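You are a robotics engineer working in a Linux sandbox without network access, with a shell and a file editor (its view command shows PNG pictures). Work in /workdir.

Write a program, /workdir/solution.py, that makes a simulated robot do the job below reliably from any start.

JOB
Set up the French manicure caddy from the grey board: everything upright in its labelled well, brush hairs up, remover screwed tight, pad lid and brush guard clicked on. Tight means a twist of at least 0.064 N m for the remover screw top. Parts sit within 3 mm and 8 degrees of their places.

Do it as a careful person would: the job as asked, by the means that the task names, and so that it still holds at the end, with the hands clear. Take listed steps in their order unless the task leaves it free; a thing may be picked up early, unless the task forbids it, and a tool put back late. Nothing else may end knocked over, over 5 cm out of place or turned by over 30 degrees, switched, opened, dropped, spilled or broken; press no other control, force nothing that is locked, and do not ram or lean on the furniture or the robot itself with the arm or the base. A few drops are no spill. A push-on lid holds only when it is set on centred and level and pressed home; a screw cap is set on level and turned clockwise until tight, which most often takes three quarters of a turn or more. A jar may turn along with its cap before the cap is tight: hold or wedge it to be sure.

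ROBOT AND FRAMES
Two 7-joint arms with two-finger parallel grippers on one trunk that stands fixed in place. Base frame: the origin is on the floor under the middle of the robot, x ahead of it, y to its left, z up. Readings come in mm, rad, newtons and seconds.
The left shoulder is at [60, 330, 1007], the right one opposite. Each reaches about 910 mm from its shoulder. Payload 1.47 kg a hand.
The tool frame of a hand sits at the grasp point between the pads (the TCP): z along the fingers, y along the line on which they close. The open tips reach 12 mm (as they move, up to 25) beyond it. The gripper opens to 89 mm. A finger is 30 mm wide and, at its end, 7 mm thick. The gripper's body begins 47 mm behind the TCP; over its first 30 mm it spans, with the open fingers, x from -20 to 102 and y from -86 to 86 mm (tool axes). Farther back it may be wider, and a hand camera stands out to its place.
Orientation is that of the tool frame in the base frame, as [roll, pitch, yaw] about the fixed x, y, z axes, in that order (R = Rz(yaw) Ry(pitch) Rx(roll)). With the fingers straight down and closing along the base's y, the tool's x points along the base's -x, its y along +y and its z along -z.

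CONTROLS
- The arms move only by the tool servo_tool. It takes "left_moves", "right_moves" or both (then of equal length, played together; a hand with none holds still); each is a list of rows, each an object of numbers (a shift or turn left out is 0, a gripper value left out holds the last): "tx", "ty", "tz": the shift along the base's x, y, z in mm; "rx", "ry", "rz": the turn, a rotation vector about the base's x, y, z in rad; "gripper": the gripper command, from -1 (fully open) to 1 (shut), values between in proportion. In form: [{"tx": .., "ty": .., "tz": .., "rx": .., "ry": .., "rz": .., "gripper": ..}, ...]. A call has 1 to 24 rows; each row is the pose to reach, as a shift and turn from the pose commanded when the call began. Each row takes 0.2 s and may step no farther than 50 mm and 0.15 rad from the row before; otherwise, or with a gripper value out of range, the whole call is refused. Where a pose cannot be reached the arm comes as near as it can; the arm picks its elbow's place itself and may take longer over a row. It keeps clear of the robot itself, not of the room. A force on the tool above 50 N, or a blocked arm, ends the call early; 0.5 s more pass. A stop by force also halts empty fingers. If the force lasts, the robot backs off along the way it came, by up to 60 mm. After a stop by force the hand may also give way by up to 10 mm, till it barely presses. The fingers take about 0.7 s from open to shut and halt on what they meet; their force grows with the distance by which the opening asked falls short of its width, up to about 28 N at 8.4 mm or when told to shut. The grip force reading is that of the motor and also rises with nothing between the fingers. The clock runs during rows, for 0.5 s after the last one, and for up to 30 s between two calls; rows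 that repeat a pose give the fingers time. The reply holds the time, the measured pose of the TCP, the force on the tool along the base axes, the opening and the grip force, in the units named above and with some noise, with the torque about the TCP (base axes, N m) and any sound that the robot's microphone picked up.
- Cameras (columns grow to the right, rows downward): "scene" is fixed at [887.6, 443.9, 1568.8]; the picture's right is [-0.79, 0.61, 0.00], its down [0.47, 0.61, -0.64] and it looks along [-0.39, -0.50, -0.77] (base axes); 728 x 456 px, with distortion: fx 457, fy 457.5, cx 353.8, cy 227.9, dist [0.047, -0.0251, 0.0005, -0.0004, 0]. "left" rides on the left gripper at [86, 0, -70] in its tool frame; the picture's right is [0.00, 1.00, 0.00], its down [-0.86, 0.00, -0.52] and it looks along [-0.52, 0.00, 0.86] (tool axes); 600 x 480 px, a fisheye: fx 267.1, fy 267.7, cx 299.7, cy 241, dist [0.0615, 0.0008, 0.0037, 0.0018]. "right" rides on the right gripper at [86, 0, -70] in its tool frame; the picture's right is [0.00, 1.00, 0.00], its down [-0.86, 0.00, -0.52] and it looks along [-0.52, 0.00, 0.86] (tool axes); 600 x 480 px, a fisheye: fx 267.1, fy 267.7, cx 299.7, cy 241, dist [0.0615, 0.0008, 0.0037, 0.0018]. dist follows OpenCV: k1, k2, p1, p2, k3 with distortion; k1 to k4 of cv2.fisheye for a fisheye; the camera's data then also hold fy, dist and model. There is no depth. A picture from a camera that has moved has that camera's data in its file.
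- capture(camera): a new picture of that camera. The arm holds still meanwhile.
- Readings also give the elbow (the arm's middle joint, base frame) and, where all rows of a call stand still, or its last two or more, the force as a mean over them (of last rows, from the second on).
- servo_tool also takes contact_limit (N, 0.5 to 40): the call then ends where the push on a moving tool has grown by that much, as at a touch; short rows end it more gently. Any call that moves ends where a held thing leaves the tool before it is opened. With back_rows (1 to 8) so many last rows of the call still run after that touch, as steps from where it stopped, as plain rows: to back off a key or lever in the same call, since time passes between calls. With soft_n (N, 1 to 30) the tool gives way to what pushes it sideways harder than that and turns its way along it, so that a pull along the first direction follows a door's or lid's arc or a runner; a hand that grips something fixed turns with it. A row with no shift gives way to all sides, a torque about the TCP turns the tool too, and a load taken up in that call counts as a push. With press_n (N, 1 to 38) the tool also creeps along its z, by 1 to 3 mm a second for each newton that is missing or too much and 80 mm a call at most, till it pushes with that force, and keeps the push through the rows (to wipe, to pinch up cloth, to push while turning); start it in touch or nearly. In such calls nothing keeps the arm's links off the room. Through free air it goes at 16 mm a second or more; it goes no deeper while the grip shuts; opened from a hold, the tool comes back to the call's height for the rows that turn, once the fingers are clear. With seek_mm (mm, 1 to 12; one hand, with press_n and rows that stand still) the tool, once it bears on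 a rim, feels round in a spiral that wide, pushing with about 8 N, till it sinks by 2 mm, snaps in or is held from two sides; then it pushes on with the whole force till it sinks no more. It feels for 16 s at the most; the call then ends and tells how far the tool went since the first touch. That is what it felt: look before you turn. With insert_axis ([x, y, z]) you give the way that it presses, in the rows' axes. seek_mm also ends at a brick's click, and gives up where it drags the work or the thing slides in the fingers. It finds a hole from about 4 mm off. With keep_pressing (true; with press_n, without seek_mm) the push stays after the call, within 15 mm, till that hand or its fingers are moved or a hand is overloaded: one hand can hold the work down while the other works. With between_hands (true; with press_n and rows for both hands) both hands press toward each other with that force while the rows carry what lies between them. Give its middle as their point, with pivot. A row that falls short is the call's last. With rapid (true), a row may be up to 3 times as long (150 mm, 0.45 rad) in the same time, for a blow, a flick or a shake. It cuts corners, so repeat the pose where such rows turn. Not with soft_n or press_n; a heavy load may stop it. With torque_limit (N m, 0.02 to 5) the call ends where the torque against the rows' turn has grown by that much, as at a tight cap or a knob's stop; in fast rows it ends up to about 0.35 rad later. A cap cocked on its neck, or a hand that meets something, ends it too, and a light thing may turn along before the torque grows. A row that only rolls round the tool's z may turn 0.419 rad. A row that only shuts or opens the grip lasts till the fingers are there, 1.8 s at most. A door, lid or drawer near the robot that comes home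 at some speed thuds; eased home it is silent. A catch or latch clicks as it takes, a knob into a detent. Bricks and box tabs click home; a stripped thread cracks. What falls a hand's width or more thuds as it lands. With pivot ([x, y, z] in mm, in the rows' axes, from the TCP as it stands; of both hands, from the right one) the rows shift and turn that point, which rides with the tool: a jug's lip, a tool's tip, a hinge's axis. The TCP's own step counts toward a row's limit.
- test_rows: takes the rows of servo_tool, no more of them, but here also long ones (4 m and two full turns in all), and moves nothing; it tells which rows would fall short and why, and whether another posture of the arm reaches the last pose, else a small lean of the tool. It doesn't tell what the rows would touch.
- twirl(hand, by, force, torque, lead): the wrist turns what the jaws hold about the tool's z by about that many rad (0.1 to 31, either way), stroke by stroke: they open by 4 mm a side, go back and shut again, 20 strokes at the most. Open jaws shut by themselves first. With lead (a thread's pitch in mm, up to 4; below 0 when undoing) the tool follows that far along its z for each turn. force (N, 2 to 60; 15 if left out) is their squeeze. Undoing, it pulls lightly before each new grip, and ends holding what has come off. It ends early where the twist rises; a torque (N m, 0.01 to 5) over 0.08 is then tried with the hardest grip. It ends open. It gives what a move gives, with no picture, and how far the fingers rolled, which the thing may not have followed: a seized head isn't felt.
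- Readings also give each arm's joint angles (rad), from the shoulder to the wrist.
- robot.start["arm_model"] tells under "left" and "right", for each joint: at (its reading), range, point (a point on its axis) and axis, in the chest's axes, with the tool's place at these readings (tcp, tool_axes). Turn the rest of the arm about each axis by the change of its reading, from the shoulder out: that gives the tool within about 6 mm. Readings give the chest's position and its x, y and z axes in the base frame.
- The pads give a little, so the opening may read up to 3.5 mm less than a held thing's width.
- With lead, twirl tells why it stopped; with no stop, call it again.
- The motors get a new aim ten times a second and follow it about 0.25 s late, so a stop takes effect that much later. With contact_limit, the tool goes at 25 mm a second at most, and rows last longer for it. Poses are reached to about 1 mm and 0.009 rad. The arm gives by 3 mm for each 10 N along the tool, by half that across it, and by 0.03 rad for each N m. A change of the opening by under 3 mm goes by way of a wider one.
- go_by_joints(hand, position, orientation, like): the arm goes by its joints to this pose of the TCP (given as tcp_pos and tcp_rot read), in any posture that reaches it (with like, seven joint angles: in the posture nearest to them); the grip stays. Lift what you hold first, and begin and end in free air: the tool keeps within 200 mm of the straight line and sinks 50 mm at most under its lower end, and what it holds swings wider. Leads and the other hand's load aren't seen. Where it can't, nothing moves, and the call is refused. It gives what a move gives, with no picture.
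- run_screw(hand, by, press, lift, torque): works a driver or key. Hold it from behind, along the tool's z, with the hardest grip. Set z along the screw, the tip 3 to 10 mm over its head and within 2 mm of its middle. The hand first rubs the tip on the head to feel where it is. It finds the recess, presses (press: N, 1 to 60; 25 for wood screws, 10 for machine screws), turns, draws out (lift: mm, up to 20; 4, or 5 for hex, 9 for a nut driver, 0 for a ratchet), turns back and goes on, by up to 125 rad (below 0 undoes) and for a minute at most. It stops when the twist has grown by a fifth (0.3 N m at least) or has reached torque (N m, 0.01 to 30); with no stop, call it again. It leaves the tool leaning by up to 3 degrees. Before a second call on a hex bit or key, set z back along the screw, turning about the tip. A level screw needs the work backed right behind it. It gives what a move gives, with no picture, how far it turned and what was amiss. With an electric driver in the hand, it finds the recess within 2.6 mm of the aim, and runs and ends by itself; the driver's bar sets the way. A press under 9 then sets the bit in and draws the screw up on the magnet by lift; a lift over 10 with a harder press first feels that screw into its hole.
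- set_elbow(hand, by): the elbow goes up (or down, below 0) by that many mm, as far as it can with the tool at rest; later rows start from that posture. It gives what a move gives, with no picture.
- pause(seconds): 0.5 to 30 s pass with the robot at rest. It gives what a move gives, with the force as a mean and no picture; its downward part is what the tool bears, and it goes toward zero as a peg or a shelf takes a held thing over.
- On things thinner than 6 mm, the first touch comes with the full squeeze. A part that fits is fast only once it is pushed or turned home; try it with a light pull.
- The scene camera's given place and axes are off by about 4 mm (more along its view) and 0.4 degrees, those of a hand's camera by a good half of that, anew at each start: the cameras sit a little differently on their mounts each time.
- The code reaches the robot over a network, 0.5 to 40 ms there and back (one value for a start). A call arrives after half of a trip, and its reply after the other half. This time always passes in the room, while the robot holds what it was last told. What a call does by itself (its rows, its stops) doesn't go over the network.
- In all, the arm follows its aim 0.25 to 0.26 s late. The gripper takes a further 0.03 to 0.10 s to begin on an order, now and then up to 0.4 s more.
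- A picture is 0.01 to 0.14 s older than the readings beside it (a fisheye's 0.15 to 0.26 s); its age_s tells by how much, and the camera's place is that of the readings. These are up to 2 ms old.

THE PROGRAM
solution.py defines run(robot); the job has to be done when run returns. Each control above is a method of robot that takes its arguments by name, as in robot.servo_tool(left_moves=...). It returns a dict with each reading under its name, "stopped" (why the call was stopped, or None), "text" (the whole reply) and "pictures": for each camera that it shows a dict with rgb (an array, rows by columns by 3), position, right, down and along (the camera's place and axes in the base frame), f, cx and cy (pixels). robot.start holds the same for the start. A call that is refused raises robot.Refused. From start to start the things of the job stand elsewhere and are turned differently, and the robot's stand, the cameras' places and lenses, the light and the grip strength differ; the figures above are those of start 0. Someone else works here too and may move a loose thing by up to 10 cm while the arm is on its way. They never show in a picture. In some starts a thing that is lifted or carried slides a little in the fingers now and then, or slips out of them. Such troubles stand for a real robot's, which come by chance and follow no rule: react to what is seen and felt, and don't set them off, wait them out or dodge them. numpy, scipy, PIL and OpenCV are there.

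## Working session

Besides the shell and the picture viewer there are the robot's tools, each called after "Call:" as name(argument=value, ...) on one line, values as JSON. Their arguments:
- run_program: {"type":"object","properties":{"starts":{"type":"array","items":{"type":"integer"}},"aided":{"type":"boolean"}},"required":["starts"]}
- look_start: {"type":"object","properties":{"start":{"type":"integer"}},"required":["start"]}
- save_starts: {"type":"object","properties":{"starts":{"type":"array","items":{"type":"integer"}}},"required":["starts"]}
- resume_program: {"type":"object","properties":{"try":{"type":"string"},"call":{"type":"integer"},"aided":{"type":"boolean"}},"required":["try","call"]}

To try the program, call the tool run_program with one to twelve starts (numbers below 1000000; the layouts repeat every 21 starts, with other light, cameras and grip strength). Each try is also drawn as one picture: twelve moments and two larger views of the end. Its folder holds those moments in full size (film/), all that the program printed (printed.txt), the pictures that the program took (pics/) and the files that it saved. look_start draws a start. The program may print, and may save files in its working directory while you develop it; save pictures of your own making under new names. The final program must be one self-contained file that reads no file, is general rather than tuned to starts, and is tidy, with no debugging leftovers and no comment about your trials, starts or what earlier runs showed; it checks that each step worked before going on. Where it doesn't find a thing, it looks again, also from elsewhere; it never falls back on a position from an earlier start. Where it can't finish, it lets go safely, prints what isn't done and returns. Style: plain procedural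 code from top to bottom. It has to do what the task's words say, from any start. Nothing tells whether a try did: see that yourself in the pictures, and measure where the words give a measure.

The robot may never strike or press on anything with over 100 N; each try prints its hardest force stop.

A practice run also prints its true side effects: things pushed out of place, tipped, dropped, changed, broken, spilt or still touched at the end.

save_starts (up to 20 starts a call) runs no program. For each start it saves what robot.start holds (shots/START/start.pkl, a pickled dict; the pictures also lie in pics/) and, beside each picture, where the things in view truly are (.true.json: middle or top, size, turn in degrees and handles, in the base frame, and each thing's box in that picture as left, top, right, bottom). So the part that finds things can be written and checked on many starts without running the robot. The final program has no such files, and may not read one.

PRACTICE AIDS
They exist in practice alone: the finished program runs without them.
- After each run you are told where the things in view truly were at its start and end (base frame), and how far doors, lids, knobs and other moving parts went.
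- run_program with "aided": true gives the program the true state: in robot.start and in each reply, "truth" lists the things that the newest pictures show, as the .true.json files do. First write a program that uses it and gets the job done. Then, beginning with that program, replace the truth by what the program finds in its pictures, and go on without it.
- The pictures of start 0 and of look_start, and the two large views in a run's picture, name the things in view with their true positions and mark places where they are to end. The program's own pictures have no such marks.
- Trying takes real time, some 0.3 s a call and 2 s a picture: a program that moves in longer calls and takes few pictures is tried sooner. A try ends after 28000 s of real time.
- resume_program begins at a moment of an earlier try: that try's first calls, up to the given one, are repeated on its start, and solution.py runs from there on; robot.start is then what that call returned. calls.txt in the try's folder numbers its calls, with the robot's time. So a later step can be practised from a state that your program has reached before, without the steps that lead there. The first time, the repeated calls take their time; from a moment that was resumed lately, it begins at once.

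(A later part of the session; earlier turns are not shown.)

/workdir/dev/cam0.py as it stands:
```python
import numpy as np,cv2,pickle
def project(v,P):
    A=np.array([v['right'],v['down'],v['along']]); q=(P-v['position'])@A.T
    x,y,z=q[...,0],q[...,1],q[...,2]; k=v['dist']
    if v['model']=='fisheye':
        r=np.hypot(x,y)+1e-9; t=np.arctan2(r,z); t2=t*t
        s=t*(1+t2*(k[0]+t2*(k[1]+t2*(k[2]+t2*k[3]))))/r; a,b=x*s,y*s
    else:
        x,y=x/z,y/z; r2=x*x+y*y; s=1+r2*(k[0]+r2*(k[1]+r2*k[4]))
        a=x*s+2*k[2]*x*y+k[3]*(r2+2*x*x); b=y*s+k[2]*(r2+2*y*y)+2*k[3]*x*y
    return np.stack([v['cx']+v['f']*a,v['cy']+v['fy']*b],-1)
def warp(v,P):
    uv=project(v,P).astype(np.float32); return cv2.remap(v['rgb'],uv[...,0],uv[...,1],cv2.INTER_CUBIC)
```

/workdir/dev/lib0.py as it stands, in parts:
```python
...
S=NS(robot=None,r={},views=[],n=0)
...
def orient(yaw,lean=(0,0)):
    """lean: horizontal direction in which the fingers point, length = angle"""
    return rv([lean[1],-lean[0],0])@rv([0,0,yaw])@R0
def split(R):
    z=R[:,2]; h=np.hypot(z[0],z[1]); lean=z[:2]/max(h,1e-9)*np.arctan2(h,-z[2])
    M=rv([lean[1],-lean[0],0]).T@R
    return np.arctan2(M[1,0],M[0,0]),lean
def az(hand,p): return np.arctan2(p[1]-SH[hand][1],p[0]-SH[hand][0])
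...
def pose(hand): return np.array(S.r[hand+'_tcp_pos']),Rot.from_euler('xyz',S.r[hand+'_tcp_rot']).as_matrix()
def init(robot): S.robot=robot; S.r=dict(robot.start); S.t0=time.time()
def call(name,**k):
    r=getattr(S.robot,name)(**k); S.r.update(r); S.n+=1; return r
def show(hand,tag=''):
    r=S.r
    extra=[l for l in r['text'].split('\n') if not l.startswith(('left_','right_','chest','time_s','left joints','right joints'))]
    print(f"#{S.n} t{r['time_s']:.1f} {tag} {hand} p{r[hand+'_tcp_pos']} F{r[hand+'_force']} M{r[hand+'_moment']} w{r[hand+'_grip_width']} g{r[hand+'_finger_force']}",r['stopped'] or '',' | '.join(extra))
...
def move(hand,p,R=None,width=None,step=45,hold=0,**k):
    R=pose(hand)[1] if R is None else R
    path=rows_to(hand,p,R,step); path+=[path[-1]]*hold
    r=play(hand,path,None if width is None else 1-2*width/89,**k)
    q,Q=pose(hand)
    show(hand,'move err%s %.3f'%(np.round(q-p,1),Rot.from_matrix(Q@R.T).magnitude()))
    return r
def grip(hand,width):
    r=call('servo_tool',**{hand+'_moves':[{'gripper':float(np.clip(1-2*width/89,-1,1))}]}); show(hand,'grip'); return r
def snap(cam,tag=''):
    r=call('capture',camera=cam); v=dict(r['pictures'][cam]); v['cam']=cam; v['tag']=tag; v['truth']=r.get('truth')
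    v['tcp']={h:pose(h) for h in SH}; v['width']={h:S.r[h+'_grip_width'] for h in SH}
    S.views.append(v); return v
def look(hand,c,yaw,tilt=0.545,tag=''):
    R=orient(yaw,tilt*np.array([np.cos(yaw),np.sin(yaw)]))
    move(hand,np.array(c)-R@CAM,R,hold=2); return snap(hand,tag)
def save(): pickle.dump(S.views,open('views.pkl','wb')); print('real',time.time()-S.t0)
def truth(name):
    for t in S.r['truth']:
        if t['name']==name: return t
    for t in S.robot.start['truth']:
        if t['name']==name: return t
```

```bash
cd /workdir; cat > dev/ba0.py <<'E'
import sys; sys.path.insert(0,'/workdir/dev')
from cam0 import *
from scipy.spatial.transform import Rotation as Rot
from scipy.optimize import least_squares
from scipy.ndimage import gaussian_filter1d
V=pickle.load(open('/workdir/runs/005_start0/views.pkl','rb'))
W=np.array([[43,99],[43,33],[43,-33],[43,-99],[-26,101],[-26,33],[-26,-24],[-24,-93.]]); RR=np.array([19,19,19,19,25,18,7.5,32])
C=np.array([647,-100,796.])
def ring(v,c,R):
    for it in range(3):
        a=np.linspace(0,2*np.pi,60,endpoint=False); s=np.arange(-2.5,3.01,0.1) if it else np.arange(-1.5,4.01,0.1)
        U=np.stack([np.cos(a),np.sin(a),0*a],-1)
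        P=c+U[:,None]*(R+s)[None,:,None]
        im=warp(dict(v,rgb=v['rgb'].astype(np.float32)),P)
        bg=np.median(im[:,-3:].reshape(-1,3),0)
        d=np.linalg.norm(im-bg,axis=-1); g=-gaussian_filter1d(d,2,axis=1,order=1,mode='nearest')
        i=g.argmax(1); ok=(d[:,-1]<25)&(i>0)&(i<len(s)-1)
        if ok.sum()<45 or bg[0]<100: return None
        r=R+s[i]
        A=np.c_[U[:,:2],np.ones(60)]
        f=least_squares(lambda x:(A@x-r)[ok],[0,0,R],loss='soft_l1',f_scale=0.15)
        c=c+[f.x[0],f.x[1],0]; R=f.x[2]
    return c,R,np.std(f.fun)
obs=[]
for i,v in enumerate(V):
    if v['cam']=='scene' or v['tag']=='grip': continue
    for j in range(8):
        c=C+[*W[j],0]; d=c-v['position']
        if np.arccos(-d[2]/np.linalg.norm(d))>0.85: continue
        o=ring(v,c,RR[j])
        if o and o[2]<0.35: obs.append((i,j,project(v,o[0]),o[1]))
print(len(obs),[round(np.median([o[3] for o in obs if o[1]==j]),2) for j in range(8)])
def corr(v,x,mode):
    A=np.array([v['right'],v['down'],v['along']]).T; p=v['position']
    if mode==1:
        t,R=v['tcp'][v['cam']]; A=R@np.array([[0,1,0],[-.8562,0,-.5166],[-.5166,0,.8562]]).T; p=t+R@[86,0,-70]
    p=p+A@x[:3]; A=A@Rot.from_rotvec(x[3:6]/1000).as_matrix()
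    w=dict(v,position=p,right=A[:,0],down=A[:,1],along=A[:,2])
    if len(x)>6: w['f']=v['f']+x[6]; w['fy']=v['fy']+x[6]; w['cx']=v['cx']+x[7]; w['cy']=v['cy']+x[8]
    return w
for mode in (0,1):
  for n in (6,9):
    def res(x):
        w=x[:16].reshape(8,2); z=x[16]; cs={'left':x[17:17+n],'right':x[17+n:]}
        VV={i:corr(V[i],cs[V[i]['cam']],mode) for i in set(o[0] for o in obs)}
        return np.concatenate([project(VV[i],C+[*w[j],z])-uv for i,j,uv,_ in obs])
    f=least_squares(res,np.r_[W.ravel(),np.zeros(1+2*n)],loss='soft_l1',f_scale=0.3)
    np.set_printoptions(suppress=True,precision=2,linewidth=150)
    print(mode,n,'rms',np.std(f.fun),'z',f.x[16]); print(f.x[:16]); print(f.x[17:].reshape(2,n))
    if mode==0 and n==6: np.save('/workdir/dev/cal0.npy',f.x[17:].reshape(2,n))
E
python3 dev/ba0.py
```

```text
65 [np.float64(18.61), np.float64(18.61), np.float64(18.72), np.float64(18.53), np.float64(25.01), np.float64(18.16), np.float64(7.47), np.float64(32.01)]
0 6 rms 0.3077210066294382 z 0.6218876319951392
[ 43.47  98.56  43.54  32.5   43.36 -33.43  43.34 -99.5  -25.52  99.65 -25.7   32.76 -25.73 -25.29 -23.63 -93.39]
[[ 3.18 -2.76 -0.03 -2.81  3.09  8.87]
 [ 1.    0.73 -1.02 -1.3  -0.17  0.17]]
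0 9 rms 0.2756837854949111 z 0.683599945327403
[ 43.44  98.5   43.51  32.51  43.38 -33.35  43.42 -99.44 -25.67  99.58 -25.73  32.66 -25.64 -25.26 -23.55 -93.34]
[[  2.84  -3.14  -0.3   18.93  -4.86   6.12   0.17  -2.43  -6.19]
 [  0.46   0.61   0.1   -0.71 -11.8   -0.78  -1.1   -3.7   -0.28]]
1 6 rms 0.29238645176697764 z 0.4176255740874063
[ 43.33  98.95  43.16  32.49  43.03 -33.26  42.93 -99.3  -25.99  99.86 -26.05  32.87 -26.11 -25.15 -24.04 -93.23]
[[ 2.75 -1.9  -0.08 -1.1   2.57  8.05]
 [ 0.42  2.06 -1.63  0.83  1.96  0.34]]
1 9 rms 0.2644320196482784 z 0.4407493275224538
[ 43.34  98.9   43.2   32.53  43.1  -33.18  43.06 -99.23 -26.08  99.86 -26.08  32.86 -26.04 -25.11 -23.88 -93.13]
[[  2.34  -1.83  -0.67   0.6   -7.48   7.35   0.55  -3.13  -0.34]
 [ -0.24   1.83  -0.92   0.29 -15.97  -0.89  -0.66  -5.5   -0.09]]
```

```bash
cd /workdir; cat >> dev/lib0.py <<'E'
def tip(w): return 55*np.sqrt(1-((35.46-(89-w)/2)/55)**2)-30
WELL={'new base coat':(43,99),'new pink polish':(43,33),'new white polish':(43,-33),'new top coat':(43,-99),'new remover':(-26,100),'dip cup':(-26,33),'filbert brush':(-26,-25),'pad tub':(-24,-93)}
def fine(hand,p,R):
    move(hand,p,R,hold=1)
    for k in range(2):
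        q,Q=pose(hand)
        if np.linalg.norm(q-p)<0.3 and Rot.from_matrix(Q@R.T).magnitude()<0.004: break
        move(hand,p,R,hold=1)
def start_truth(name): return [t for t in S.robot.start['truth'] if t['name']==name][0]
E
cat > solution.py <<'E'
import sys; sys.path.insert(0,'/workdir/dev')
from lib0 import *
HOME={'left':([330,420,1000],orient(0.3)),'right':([330,-420,1000],orient(-0.3))}
def run(robot):
    init(robot)
    for h in HOME: move(h,*HOME[h])
    c=np.array([547,-50,796.])
    for name,hand,tipz,w,yaw in [('new pink polish','left',44,16,0),('new white polish','left',44,16,0),('new top coat','left',44,16,0),('new base coat','right',44,16,1.2),('dip cup','left',14,30,0),('new remover','right',52,42,0),('pad tub','right',32,56,0),('pad tub lid','right',14,16,0),('remover screw top','right',5,26,0),('brush guard','left',26,12,0)]:
        print('==',name)
        t=start_truth(name); foot=np.array([*t['centre'][:2],t['foot_top_z'][0]])
        other='left' if hand=='right' else 'right'; sg=1 if hand=='left' else -1
        R=orient(yaw); p=foot+[0,0,tipz+tip(w)]
        move(hand,[p[0],p[1],950],R,width=min(89,w+22)); move(hand,p+[0,0,55],R,hold=1); snap(hand,'pre '+name)
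        fine(hand,p,R); grip(hand,0); move(hand,[p[0],p[1],960],R)
        Rs=orient(sg*1.57); ps=np.array([400,sg*20,1020.])
        move(hand,ps,Rs,hold=1)
        cz=1020-(tipz+tip(w))+t['size'][2]/2
        for lean,dz in ([(1.45,0)] if name not in ('pad tub lid','remover screw top','brush guard') else [(1.45,0),(1.55,-45)]):
            Rv=orient(sg*1.57,(0,sg*lean)); cam=np.array([400,sg*20-sg*125,cz+dz])
            move(other,cam-Rv@CAM-[0,sg*40,0],Rv); move(other,cam-Rv@CAM,Rv,hold=2); snap(other,'side '+name)
        snap(hand,'held '+name)
        move(other,pose(other)[0]-[0,sg*100,0]); move(other,*HOME[other])
        if name in WELL:
            q=c+[*WELL[name],tipz+tip(w)]; R=orient(az(hand,q)*0.5)
            move(hand,[q[0],q[1],980],R); fine(hand,q+[0,0,4],R); snap(hand,'over '+name)
            move(hand,q+[0,0,-32],R,step=5,contact_limit=6)
            print('   depth',q[2]-pose(hand)[0][2])
            if q[2]-pose(hand)[0][2]<5:
                call('servo_tool',**{hand+'_moves':[{}]*3},press_n=10,seek_mm=4); show(hand,'seek')
                print('   depth',q[2]-pose(hand)[0][2])
        else:
            move(hand,[p[0],p[1],950],R); move(hand,p+[0,0,5],R); move(hand,p-[0,0,5],R,step=3,contact_limit=4)
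        grip(hand,min(89,w+16)); move(hand,[*pose(hand)[0][:2],960]); move(hand,*HOME[hand],width=89)
    look('left',[540,0,1000],-0.3,tag='end')
    save()
E
```

```text
(no output)
```

Call:
run_program(starts=[3], aided=true)

```text
start 3: the program ran to its end; ended at 452 s after 268 calls; force stops 0; side effects: none; picture: runs/006_start3/film.png
truly, at the start (base frame, mm): new white polish middle [451.0, 339.0, 794.0], turned 16.0 degrees; new top coat middle [401.0, -6.0, 800.0], turned -105.0 degrees; new base coat middle [365.0, -149.0, 794.0], turned 87.0 degrees; new pink polish middle [540.0, 136.0, 800.0], turned -174.0 degrees; new remover middle [395.0, -296.0, 815.0], turned 56.0 degrees; dip cup middle [387.0, -76.0, 779.0], turned -126.0 degrees; pad tub middle [551.0, -249.0, 792.0], turned 84.0 degrees; filbert brush middle [420.0, 145.0, 781.0], turned 2.0 degrees; remover screw top middle [421.0, -171.0, 775.0], turned 113.0 degrees; pad tub lid middle [582.0, -337.0, 778.0], turned -175.0 degrees; brush guard middle [388.0, 95.0, 789.0], turned -99.0 degrees; caddy block middle [547.0, -50.0, 781.0], turned -90.0 degrees; grey work board middle [500.0, -50.0, 771.0], turned -90.0 degrees; practice nail with the black peg middle [695.0, 131.0, 784.0], turned -85.0 degrees; practice nail with the gold peg middle [695.0, 87.0, 784.0], turned -85.0 degrees; practice nail with the white peg middle [695.0, 175.0, 784.0], turned -90.0 degrees
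truly, at the end (base frame, mm): new white polish middle [589.0, -83.0, 814.0], turned -3.0 degrees; new top coat middle [589.0, -149.0, 814.0], turned -126.0 degrees; new base coat middle [591.0, 49.0, 814.0], turned 36.0 degrees; new pink polish middle [590.0, -16.0, 814.0], turned 175.0 degrees; new remover middle [521.0, 49.0, 829.0], turned 84.0 degrees; dip cup middle [521.0, -17.0, 800.0], turned -144.0 degrees; pad tub middle [523.0, -143.0, 806.0], turned 92.0 degrees; filbert brush middle [420.0, 145.0, 781.0], turned 2.0 degrees; remover screw top middle [421.0, -171.0, 775.0], turned 111.0 degrees; pad tub lid middle [582.0, -338.0, 778.0], turned -175.0 degrees; brush guard middle [388.0, 95.0, 789.0], turned -100.0 degrees; caddy block middle [547.0, -50.0, 781.0], turned -90.0 degrees; grey work board middle [500.0, -50.0, 771.0], turned -90.0 degrees; practice nail with the gold peg middle [695.0, 87.0, 784.0], turned -85.0 degrees; practice nail with the black peg middle [695.0, 131.0, 784.0], turned -85.0 degrees; clean-up brush middle [692.0, -144.0, 764.0], turned 58.0 degrees
truly, parts that move: sanding bit turns from 0 (shut) to 360 (open) degrees: -0 at the start, -0 to -0 on the way, -0 at the end; electric nail file switch turns from -12 (shut) to 12 (open) degrees: -12 at the start, -12 to -12 on the way, -12 at the end; clean-up brush bristles turns from -65 (shut) to 65 (open) degrees: 0 at the start, 0 to 0 on the way, 0 at the end
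 
#245 t412.1 move err[ 0.   0.  -1.1] 0.003 left p[388.0, 95.0, 815.8] F[-0.4, 0.6, 0.6] M[0.0, -0.03, 0.04] w33.5 g0.1  
#246 t413.0 move err[-0.4 -0.2  0.1] 0.006 left p[387.6, 94.8, 817.0] F[-0.5, -0.4, 0.0] M[0.04, 0.0, 0.0] w33.5 g0.1  
#247 t414.1 grip left p[387.9, 95.1, 817.0] F[0.1, 0.8, -1.3] M[0.0, 0.02, 0.0] w11.9 g27.7  
#248 t415.5 move err[-1.2 -0.1  1.1] 0.005 left p[386.8, 94.9, 961.1] F[-0.9, 0.1, 1.2] M[0.01, 0.02, 0.02] w11.9 g28.0  
#249 t418.8 move err[ 1.1 -0.1 -1.5] 0.001 left p[401.1, 19.9, 1018.5] F[-0.2, -0.1, 0.5] M[0.03, -0.01, -0.01] w11.9 g28.0  
#251 t425.8 move err[-1.7 -0.5 -0.3] 0.002 right p[398.2, -86.4, 898.0] F[-0.1, 0.2, 0.4] M[0.0, 0.0, 0.01] w88.6 g0.0  
#252 t427.0 move err[-0.5 -0.7 -0.2] 0.002 right p[399.4, -46.6, 898.1] F[-0.4, -0.5, -0.4] M[0.0, 0.01, 0.01] w88.6 g0.0  
#254 t427.9 move err[0.4 1.3 1. ] 0.004 right p[400.3, -75.5, 860.6] F[-0.3, 1.1, -0.2] M[0.0, 0.0, 0.0] w88.6 g0.1  
#255 t429.1 move err[-0.4 -0.7 -0.3] 0.002 right p[399.5, -37.5, 859.3] F[-0.6, 0.0, -0.1] M[0.01, -0.01, -0.01] w88.6 g0.1  
#258 t430.2 move err[ 0.2  0.  -0.8] 0.003 right p[399.7, -137.5, 858.5] F[-1.0, 0.5, 0.0] M[-0.02, 0.03, -0.02] w88.6 g0.1  
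#260 t436.7 move err[0.8 0.1 0.6] 0.003 right p[330.8, -419.9, 1000.6] F[-1.1, -0.4, 0.6] M[-0.01, -0.02, 0.02] w88.6 g0.1  
#261 t439.9 move err[-0.4 -0.1  0.1] 0.006 left p[387.6, 94.9, 950.1] F[-0.5, 0.1, 0.4] M[0.01, 0.01, -0.03] w11.5 g27.3  
#262 t441.1 move err[-0.8 -0.2  0.4] 0.003 left p[387.2, 94.8, 822.3] F[0.6, -0.2, -0.1] M[0.03, 0.02, 0.03] w11.5 g28.3  
#263 t442.4 move err[0.2 0.2 5.2] 0.003 left p[388.2, 95.2, 817.1] F[-0.3, 1.7, 0.6] M[0.02, 0.02, -0.01] w11.5 g28.3 stopped in row 4 (left hand): the force on the tool changed by as much as was asked; the commanded pose now lies on the row's line, as far along as the tool got stopped in row 4 (left hand): the force on the tool changed by as much as was asked; the commanded pose now lies on the row's line, as far along as the tool got
#264 t443.3 grip left p[388.2, 95.2, 817.1] F[0.3, 0.3, -0.4] M[0.0, -0.01, 0.01] w28.1 g0.0  
#265 t444.8 move err[-0.8 -1.6 -0.6] 0.000 left p[387.4, 93.6, 959.4] F[0.5, -0.7, 0.9] M[0.02, -0.03, -0.01] w28.1 g0.0  
#266 t447.7 move err[ 2.6  1.  -0.8] 0.008 left p[332.6, 421.0, 999.2] F[-0.5, -0.7, 0.3] M[-0.02, 0.04, 0.0] w88.7 g0.0  
#267 t451.6 move err[-1.4  1.2  1.9] 0.006 left p[503.0, 12.2, 897.5] F[-1.2, 0.9, -0.6] M[-0.02, -0.03, -0.01] w88.7 g0.2  
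real 790.3406908512115
```

```bash
cd /workdir; grep -B2 -A1 -e 'depth' runs/006_start3/printed.txt | cut -c1-130 | grep -v '^--' | head -50; grep -e 'grip' runs/006_start3/printed.txt | grep -v 'g0\.' | cut -c1-120; python3 - <<'E'
import sys; sys.path.insert(0,'/workdir/dev')
from cam0 import *
V=pickle.load(open('/workdir/runs/006_start3/views.pkl','rb'))
ims=[]
for v in V:
    if v['tag'].startswith('side'):
        i=v['rgb'][0:300,150:450,::-1].copy(); cv2.putText(i,v['tag'][5:],(2,295),0,0.5,(0,255,255)); ims.append(i)
while len(ims)%5: ims.append(ims[0]*0)
cv2.imwrite('/workdir/pics/a.png',cv2.resize(np.vstack([np.hstack(ims[k:k+5]) for k in range(0,len(ims),5)]),None,fx=1.2,fy=1.2,interpolation=cv2.INTER_CUBIC))
E
```

```text
#25 t46.6 move err[-0.1  0.4 -0.1] 0.002 left p[589.9, -16.6, 868.9] F[0.6, -0.7, -0.7] M[0.02, 0.0, -0.02] w16.2 g27.6  
#27 t48.5 move err[ 0.   0.4 16.6] 0.012 left p[590.0, -16.6, 849.6] F[-0.3, -1.3, 1.0] M[-0.03, -0.05, 0.02] w16.2 g27.9 stopped 
   depth 15.39016639363797
#28 t49.9 grip left p[590.0, -16.6, 849.5] F[-0.4, 0.0, -0.1] M[-0.02, 0.0, 0.0] w32.1 g0.0  
#51 t88.5 move err[-0.5 -0.1  0.5] 0.002 left p[589.5, -83.1, 869.5] F[0.6, 0.1, -0.7] M[0.03, 0.0, 0.02] w15.9 g28.0  
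#53 t90.4 move err[-1.1 -0.2 18.5] 0.002 left p[588.9, -83.2, 851.5] F[-0.2, -0.7, -0.1] M[0.01, -0.05, -0.02] w15.9 g27.5 stopped
   depth 13.490166393637992
#54 t91.3 grip left p[588.9, -83.2, 851.4] F[-1.1, 0.4, 0.1] M[0.01, 0.0, 0.01] w31.5 g0.0  
#77 t129.6 move err[-0.4 -0.6  0.4] 0.003 left p[589.6, -149.6, 869.4] F[0.0, 0.1, -0.4] M[0.03, -0.02, -0.02] w15.8 g27.7  
#79 t131.5 move err[-0.4 -0.5 19.2] 0.006 left p[589.6, -149.5, 852.2] F[0.0, -0.1, 0.9] M[0.0, -0.03, 0.01] w15.8 g28.0 stopped i
   depth 12.790166393637946
#80 t132.4 grip left p[589.6, -149.5, 852.1] F[0.1, -0.6, -0.5] M[-0.01, 0.01, -0.05] w31.8 g0.1  
#104 t174.7 move err[0.3 0.6 0. ] 0.003 right p[590.3, 49.6, 869.0] F[-0.2, -0.4, -0.6] M[0.02, -0.05, -0.03] w16.4 g27.4  
#106 t176.5 move err[ 0.5  0.2 16.2] 0.001 right p[590.5, 49.2, 849.2] F[-0.1, -0.1, -0.3] M[0.0, 0.01, 0.01] w16.4 g27.9 stopped 
   depth 15.790166393637946
#107 t177.4 grip right p[589.7, 50.0, 849.1] F[-0.1, 0.2, -0.5] M[0.02, 0.02, 0.04] w31.9 g0.1  
#130 t217.1 move err[-0.7  0.5 -0.2] 0.005 left p[520.3, -16.5, 838.5] F[-0.6, 0.0, -0.4] M[0.0, -0.02, -0.01] w30.2 g28.1  
#132 t218.6 move err[-0.3  0.  23.2] 0.005 left p[520.7, -17.0, 825.9] F[-0.5, 0.4, 0.6] M[0.01, -0.02, -0.01] w30.2 g28.2 stopped
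   depth 8.776122759391114
#133 t219.5 grip left p[520.7, -17.0, 825.9] F[0.3, -0.1, 0.6] M[-0.02, 0.0, -0.03] w45.9 g0.0  
#156 t259.6 move err[-0.2  1.5  0.2] 0.008 right p[520.8, 51.5, 875.9] F[-1.6, 6.2, -0.4] M[0.51, 0.1, 0.01] w41.4 g26.5  
#158 t260.9 move err[ 0.   1.9 29.5] 0.007 right p[521.0, 51.9, 869.2] F[0.7, 0.9, 0.7] M[0.05, -0.06, 0.0] w41.4 g26.9 stopped in
   depth 2.4838746738720374
#159 t278.0 seek right p[520.9, 52.3, 869.5] F[0.0, 2.7, 5.0] M[0.33, -0.02, 0.02] w40.6 g25.9  the right tool went since the firs
   depth 2.183874673872083
#160 t279.5 grip right p[520.8, 52.3, 869.5] F[-0.6, 0.0, 0.0] M[-0.03, -0.01, 0.03] w57.9 g0.1  
#183 t319.3 move err[-0.1  0.4  0.7] 0.006 right p[522.9, -142.6, 854.3] F[0.6, 0.2, -0.7] M[0.01, 0.02, 0.03] w55.4 g27.2  
#185 t320.9 move err[ 0.5 -0.3 22.8] 0.005 right p[523.5, -143.3, 840.4] F[-1.0, -0.2, 1.8] M[-0.04, -0.03, -0.03] w55.4 g28.0 sto
   depth 9.228658708124499
#186 t321.9 grip right p[522.4, -143.4, 840.0] F[0.7, 0.1, 1.3] M[0.02, -0.03, -0.03] w72.5 g0.0  
#11 t20.4 grip left p[540.0, 136.3, 835.4] F[-0.9, 0.0, 0.8] M[-0.03, 0.0, -0.01] w16.2 g27.7  
#37 t62.1 grip left p[451.1, 337.9, 828.8] F[-0.6, 0.0, 0.0] M[0.0, -0.01, 0.02] w16.6 g28.2  
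#63 t103.2 grip left p[401.3, -6.6, 835.5] F[-0.5, 0.0, 0.6] M[-0.02, -0.02, -0.01] w15.9 g28.1  
#89 t146.1 grip right p[365.1, -149.0, 829.3] F[0.5, 0.1, 0.2] M[0.0, 0.03, -0.01] w16.4 g27.4  
#116 t190.4 grip left p[386.7, -75.9, 805.2] F[0.3, 0.5, 1.1] M[0.0, 0.0, -0.02] w30.2 g28.0  
#142 t232.8 grip right p[395.3, -295.8, 842.5] F[-0.3, 0.4, 3.6] M[0.02, 0.07, 0.01] w42.1 g27.7  
#169 t293.2 grip right p[550.6, -248.4, 820.4] F[-0.1, -0.3, -0.3] M[0.01, 0.01, -0.01] w55.6 g27.9  
#195 t334.0 grip right p[581.9, -336.8, 804.3] F[0.7, -0.1, -0.4] M[-0.01, -0.01, 0.0] w15.3 g28.0  
#221 t374.4 grip right p[421.7, -171.0, 796.3] F[0.0, -0.1, -0.9] M[0.0, -0.02, -0.01] w25.4 g27.7  
#247 t414.1 grip left p[387.9, 95.1, 817.0] F[0.1, 0.8, -1.3] M[0.0, 0.02, 0.0] w11.9 g27.7  
```

View /workdir/pics/a.png

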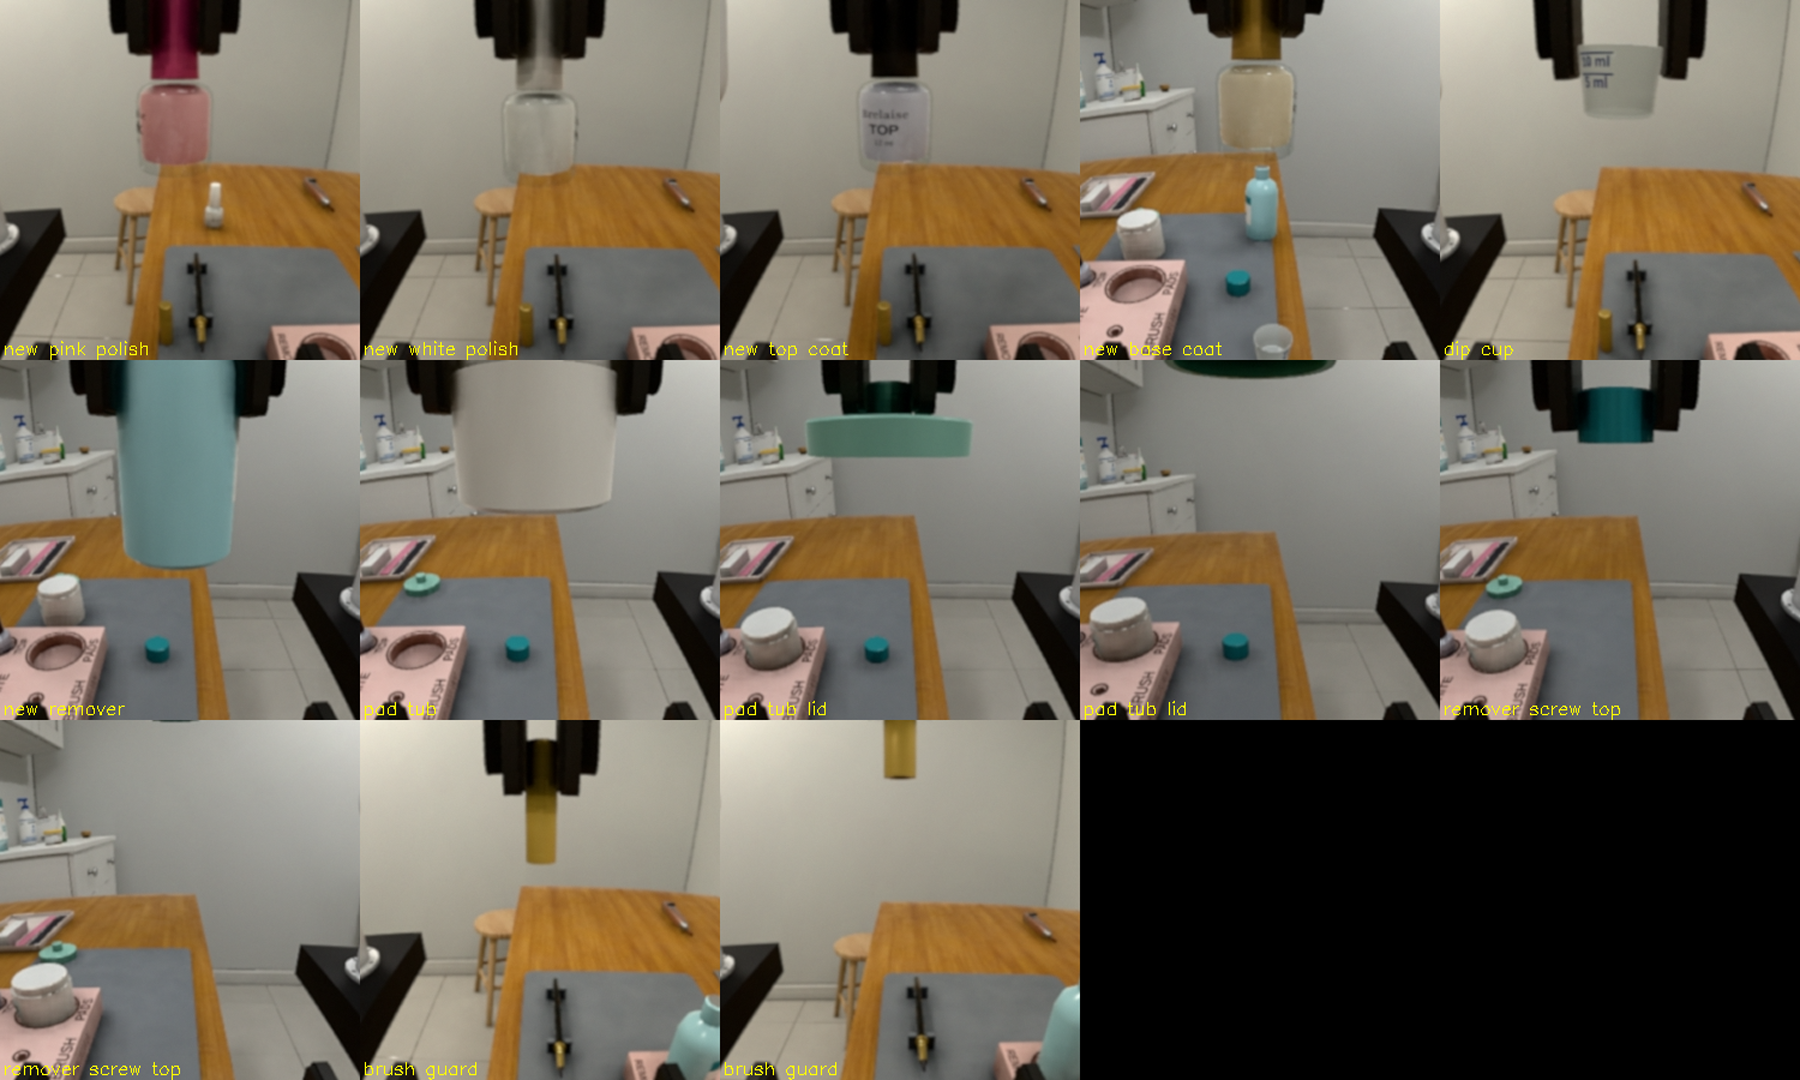

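```bash
cd /workdir; python3 - <<'E'
import sys; sys.path.insert(0,'/workdir/dev')
from cam0 import *
V=pickle.load(open('/workdir/runs/006_start3/views.pkl','rb'))
ims=[];seen=set()
off={'new pink polish':69,'new base coat':69,'dip cup':38.8,'pad tub':53.7,'pad tub lid':39,'remover screw top':30,'brush guard':51,'new top coat':69}
k=7
for v in V:
    n=v['tag'][5:]
    if v['tag'].startswith('side') and n in off and n not in seen:
        seen.add(n)
        h='left' if v['cam']=='right' else 'right'
        p=v['tcp'][h][0]-[0,0,off[n]]
        Z,X=np.meshgrid(np.arange(60,-10,-1/k),np.arange(-32,32,1/k),indexing='ij')
        im=warp(v,np.stack([X+p[0],X*0+p[1],Z+p[2]],-1))[...,::-1].copy()
        im=(255*(im/255.)**0.75).astype(np.uint8)
        for g in range(-30,31,5):
            cv2.line(im,(int((g+32)*k),480),(int((g+32)*k),490),(0,0,255)); 
            if g%10==0: cv2.putText(im,str(g),(int((g+32)*k)-8,476),0,0.4,(0,0,255))
        for g in range(-5,60,5):
            cv2.line(im,(0,int((60-g)*k)),(10,int((60-g)*k)),(0,0,255)); cv2.putText(im,str(g),(12,int((60-g)*k)+4),0,0.4,(0,0,255))
        ims.append(im)
cv2.imwrite('/workdir/pics/a.png',np.vstack([np.hstack(ims[:4]),np.hstack(ims[4:])]))
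ims=[v['rgb'][60:420,120:480,::-1] for v in V if v['tag'].startswith(('pre','held')) and any(a in v['tag'] for a in ['pink','cup','remover','tub','guard'])]
while len(ims)%5: ims.append(ims[0]*0)
cv2.imwrite('/workdir/pics/b.png',np.vstack([np.hstack(ims[k:k+5]) for k in range(0,len(ims),5)]))
E
```

```text
(no output)
```

View /workdir/pics/a.png

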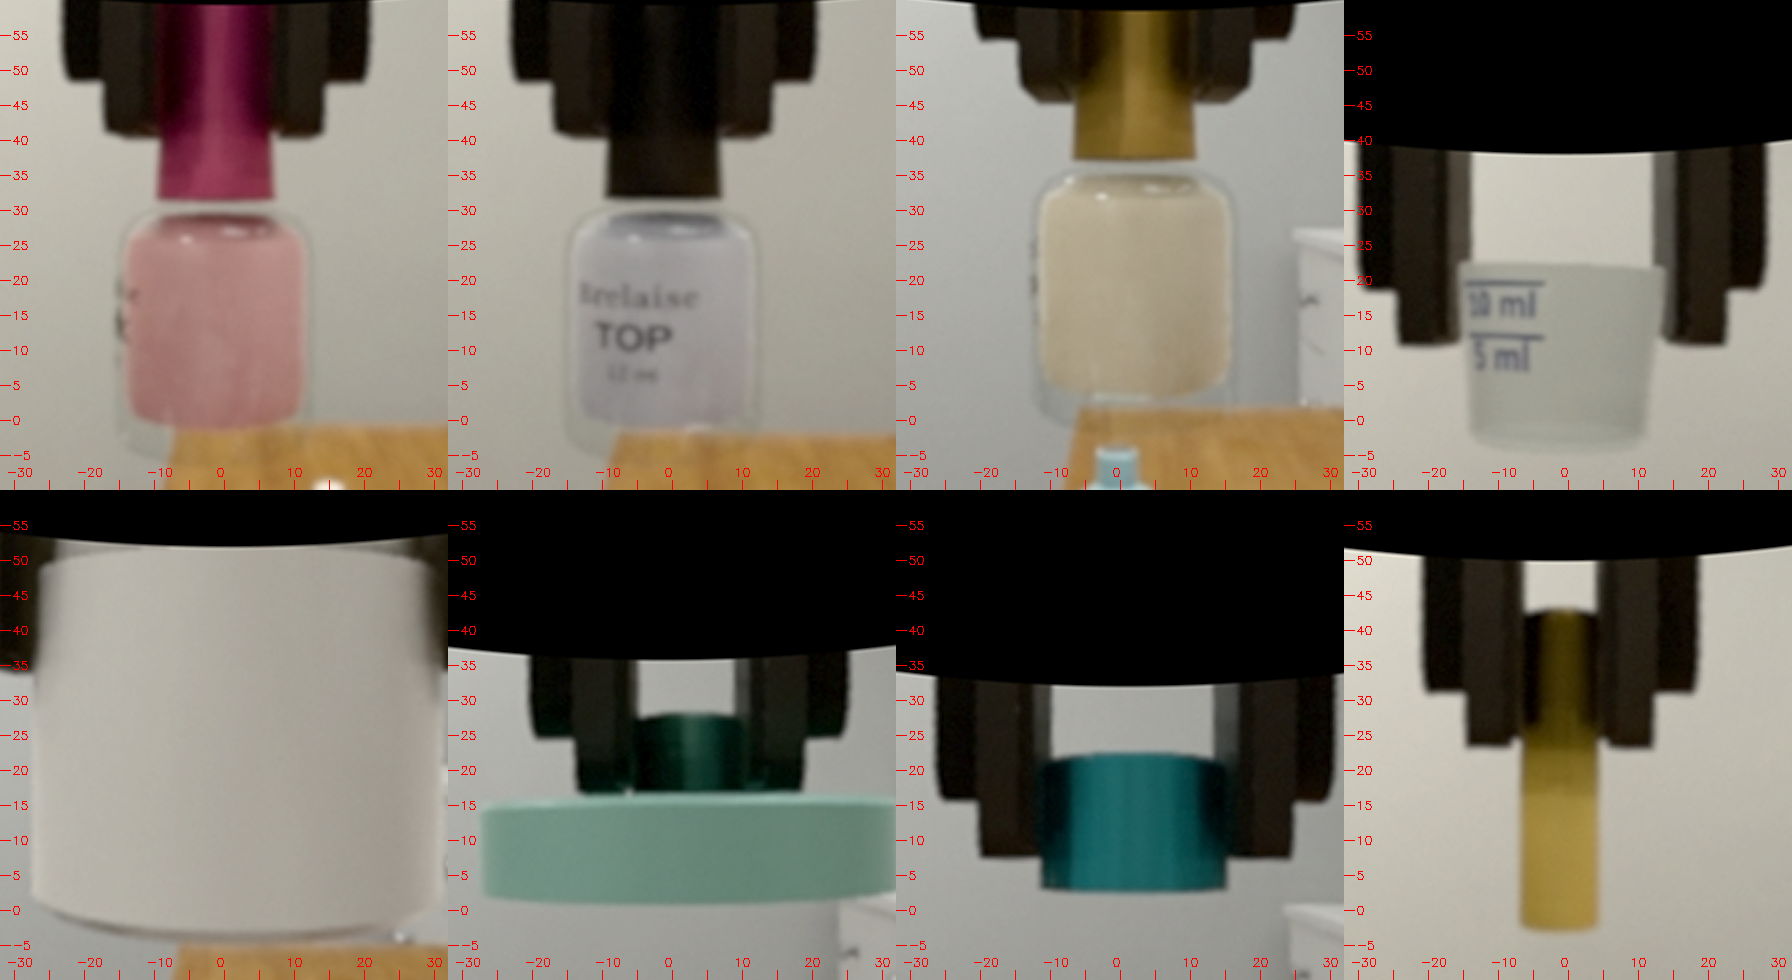

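View /workdir/pics/b.png

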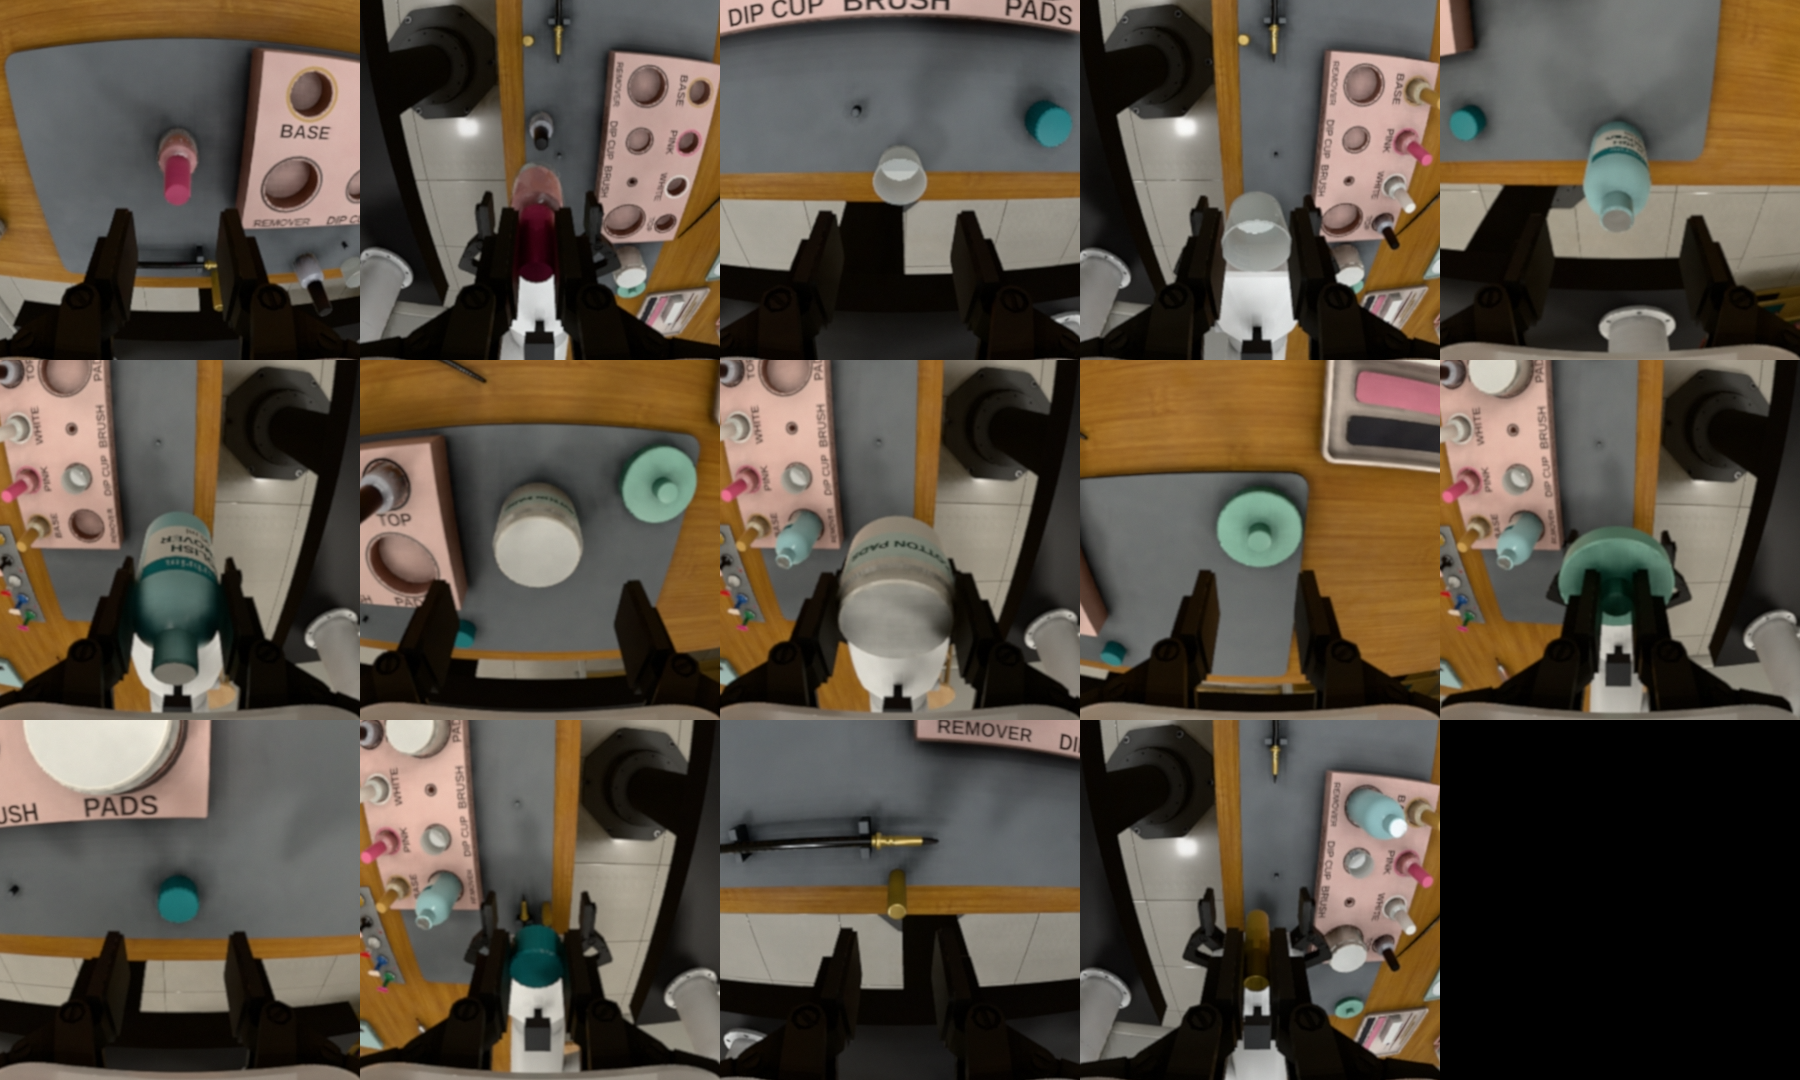

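```bash
cd /workdir; tail -3 runs/006_start3/calls.txt; cat > solution.py <<'E'
import sys; sys.path.insert(0,'/workdir/dev')
from lib0 import *
HOME={'left':([330,420,1000],orient(0.3)),'right':([330,-420,1000],orient(-0.3))}
def pick(hand,p,R,w):
    move(hand,[p[0],p[1],950],R,width=min(89,w+18)); move(hand,p+[0,0,30],R)
    fine(hand,p,R); grip(hand,0); move(hand,[p[0],p[1],960],R)
def run(robot):
    init(robot)
    hand='right'
    p=np.array([421,-171,766+5+25.]); pick(hand,p,orient(0),26)
    q=np.array([521,49.5,878+30.]); R=orient(az(hand,q)+2.2)
    move(hand,q+[0,0,50],R); fine(hand,q+[0,0,8],R); snap(hand,'cap over')
    move(hand,q-[0,0,25],R,step=3,contact_limit=5); snap(hand,'cap on')
    for k in range(16):
        call('servo_tool',right_moves=[{'rz':-0.15},{'rz':-0.3},{'rz':-0.3},{'rz':-0.3}],press_n=10,torque_limit=0.15); show(hand,'turn %.2f'%split(pose(hand)[1])[0])
        if S.r['stopped']: break
    print(S.r['text'])
    snap(hand,'cap turned')
    grip(hand,40); move(hand,[*pose(hand)[0][:2],980]); 
    p=np.array([582,-338,766+15+25.]); move(hand,[p[0],p[1],980],orient(0)); pick(hand,p,orient(0),16)
    q=np.array([523,-143,832+40.]); R=orient(0)
    move(hand,q+[0,0,50],R); fine(hand,q+[0,0,8],R); snap(hand,'lid over')
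    move(hand,q-[0,0,25],R,step=3,contact_limit=4); snap(hand,'lid on')
    for k in range(12):
        call('servo_tool',right_moves=[{'tz':-1.5}]*3); show(hand,'push')
        if S.r['right_force'][2]>33 or 'click' in S.r['text']: break
    print(S.r['text'])
    grip(hand,34); move(hand,[*pose(hand)[0][:2],960]); snap(hand,'lid done'); move(hand,*HOME[hand],width=89)
    # guard out of the way is not needed: brush
    hand='left'; a=0.5
    R=orient(-np.pi/2,(0,a)); g=np.array([420,221.5-75,781.]); off=np.array([0,0,20.])
    look(hand,[420,145,950],0,tag='brush')
    move(hand,[420,160,950],R,width=22); 
    move(hand,g-R@off+[0,30,60],R,hold=2); snap(hand,'brush side')
    pickle.dump(S.views,open('views.pkl','wb'))
    move(hand,[420,160,950],R)
    gp=np.array([388,95,766+26+25.]); pick(hand,gp,orient(0),12); 
    move(hand,[470,250,900],orient(0)); move(hand,[470,250,822],orient(0)); move(hand,[470,250,812],orient(0),step=3,contact_limit=4); grip(hand,26); move(hand,[470,250,950])
    pick(hand,g-R@off,R,8); snap(hand,'brush held')
    w=np.array([521,-75,796.]); yaw=az(hand,w)+0.5; R2=orient(yaw,(np.pi/2-a)*np.array([np.cos(yaw),np.sin(yaw)]))
    q=w+[0,0,75]-R2@off
    move(hand,[420,100,990],R2); move(hand,q+[0,0,110],R2); fine(hand,q+[0,0,10],R2); snap(hand,'brush over')
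    Rv=orient(1.0,1.0*np.array([np.cos(1.),np.sin(1.)])); 
    look('right',[520,-230,960],1.57,tilt=1.2,tag='brush watch')
    move(hand,q-[0,0,35],R2,step=3,contact_limit=3); print('depth',q[2]-pose(hand)[0][2])
    snap('right','brush in')
    if q[2]-pose(hand)[0][2]<5:
        call('servo_tool',left_moves=[{}]*3,press_n=6,seek_mm=3,insert_axis=[0,0,-1]); show(hand,'seek'); print('depth',q[2]-pose(hand)[0][2])
    grip(hand,30); move(hand,pose(hand)[0]-R2[:,2]*60+[0,0,0]); snap('right','brush free'); snap(hand,'brush free')
    move('right',*HOME['right']); move(hand,[380,100,980],orient(0))
    print(truth('filbert brush'),truth('remover screw top'),truth('pad tub lid'),truth('brush guard'))
    save()
E
```

```text
266 447.7 s servo_tool
267 451.6 s servo_tool
268 451.6 s capture
```

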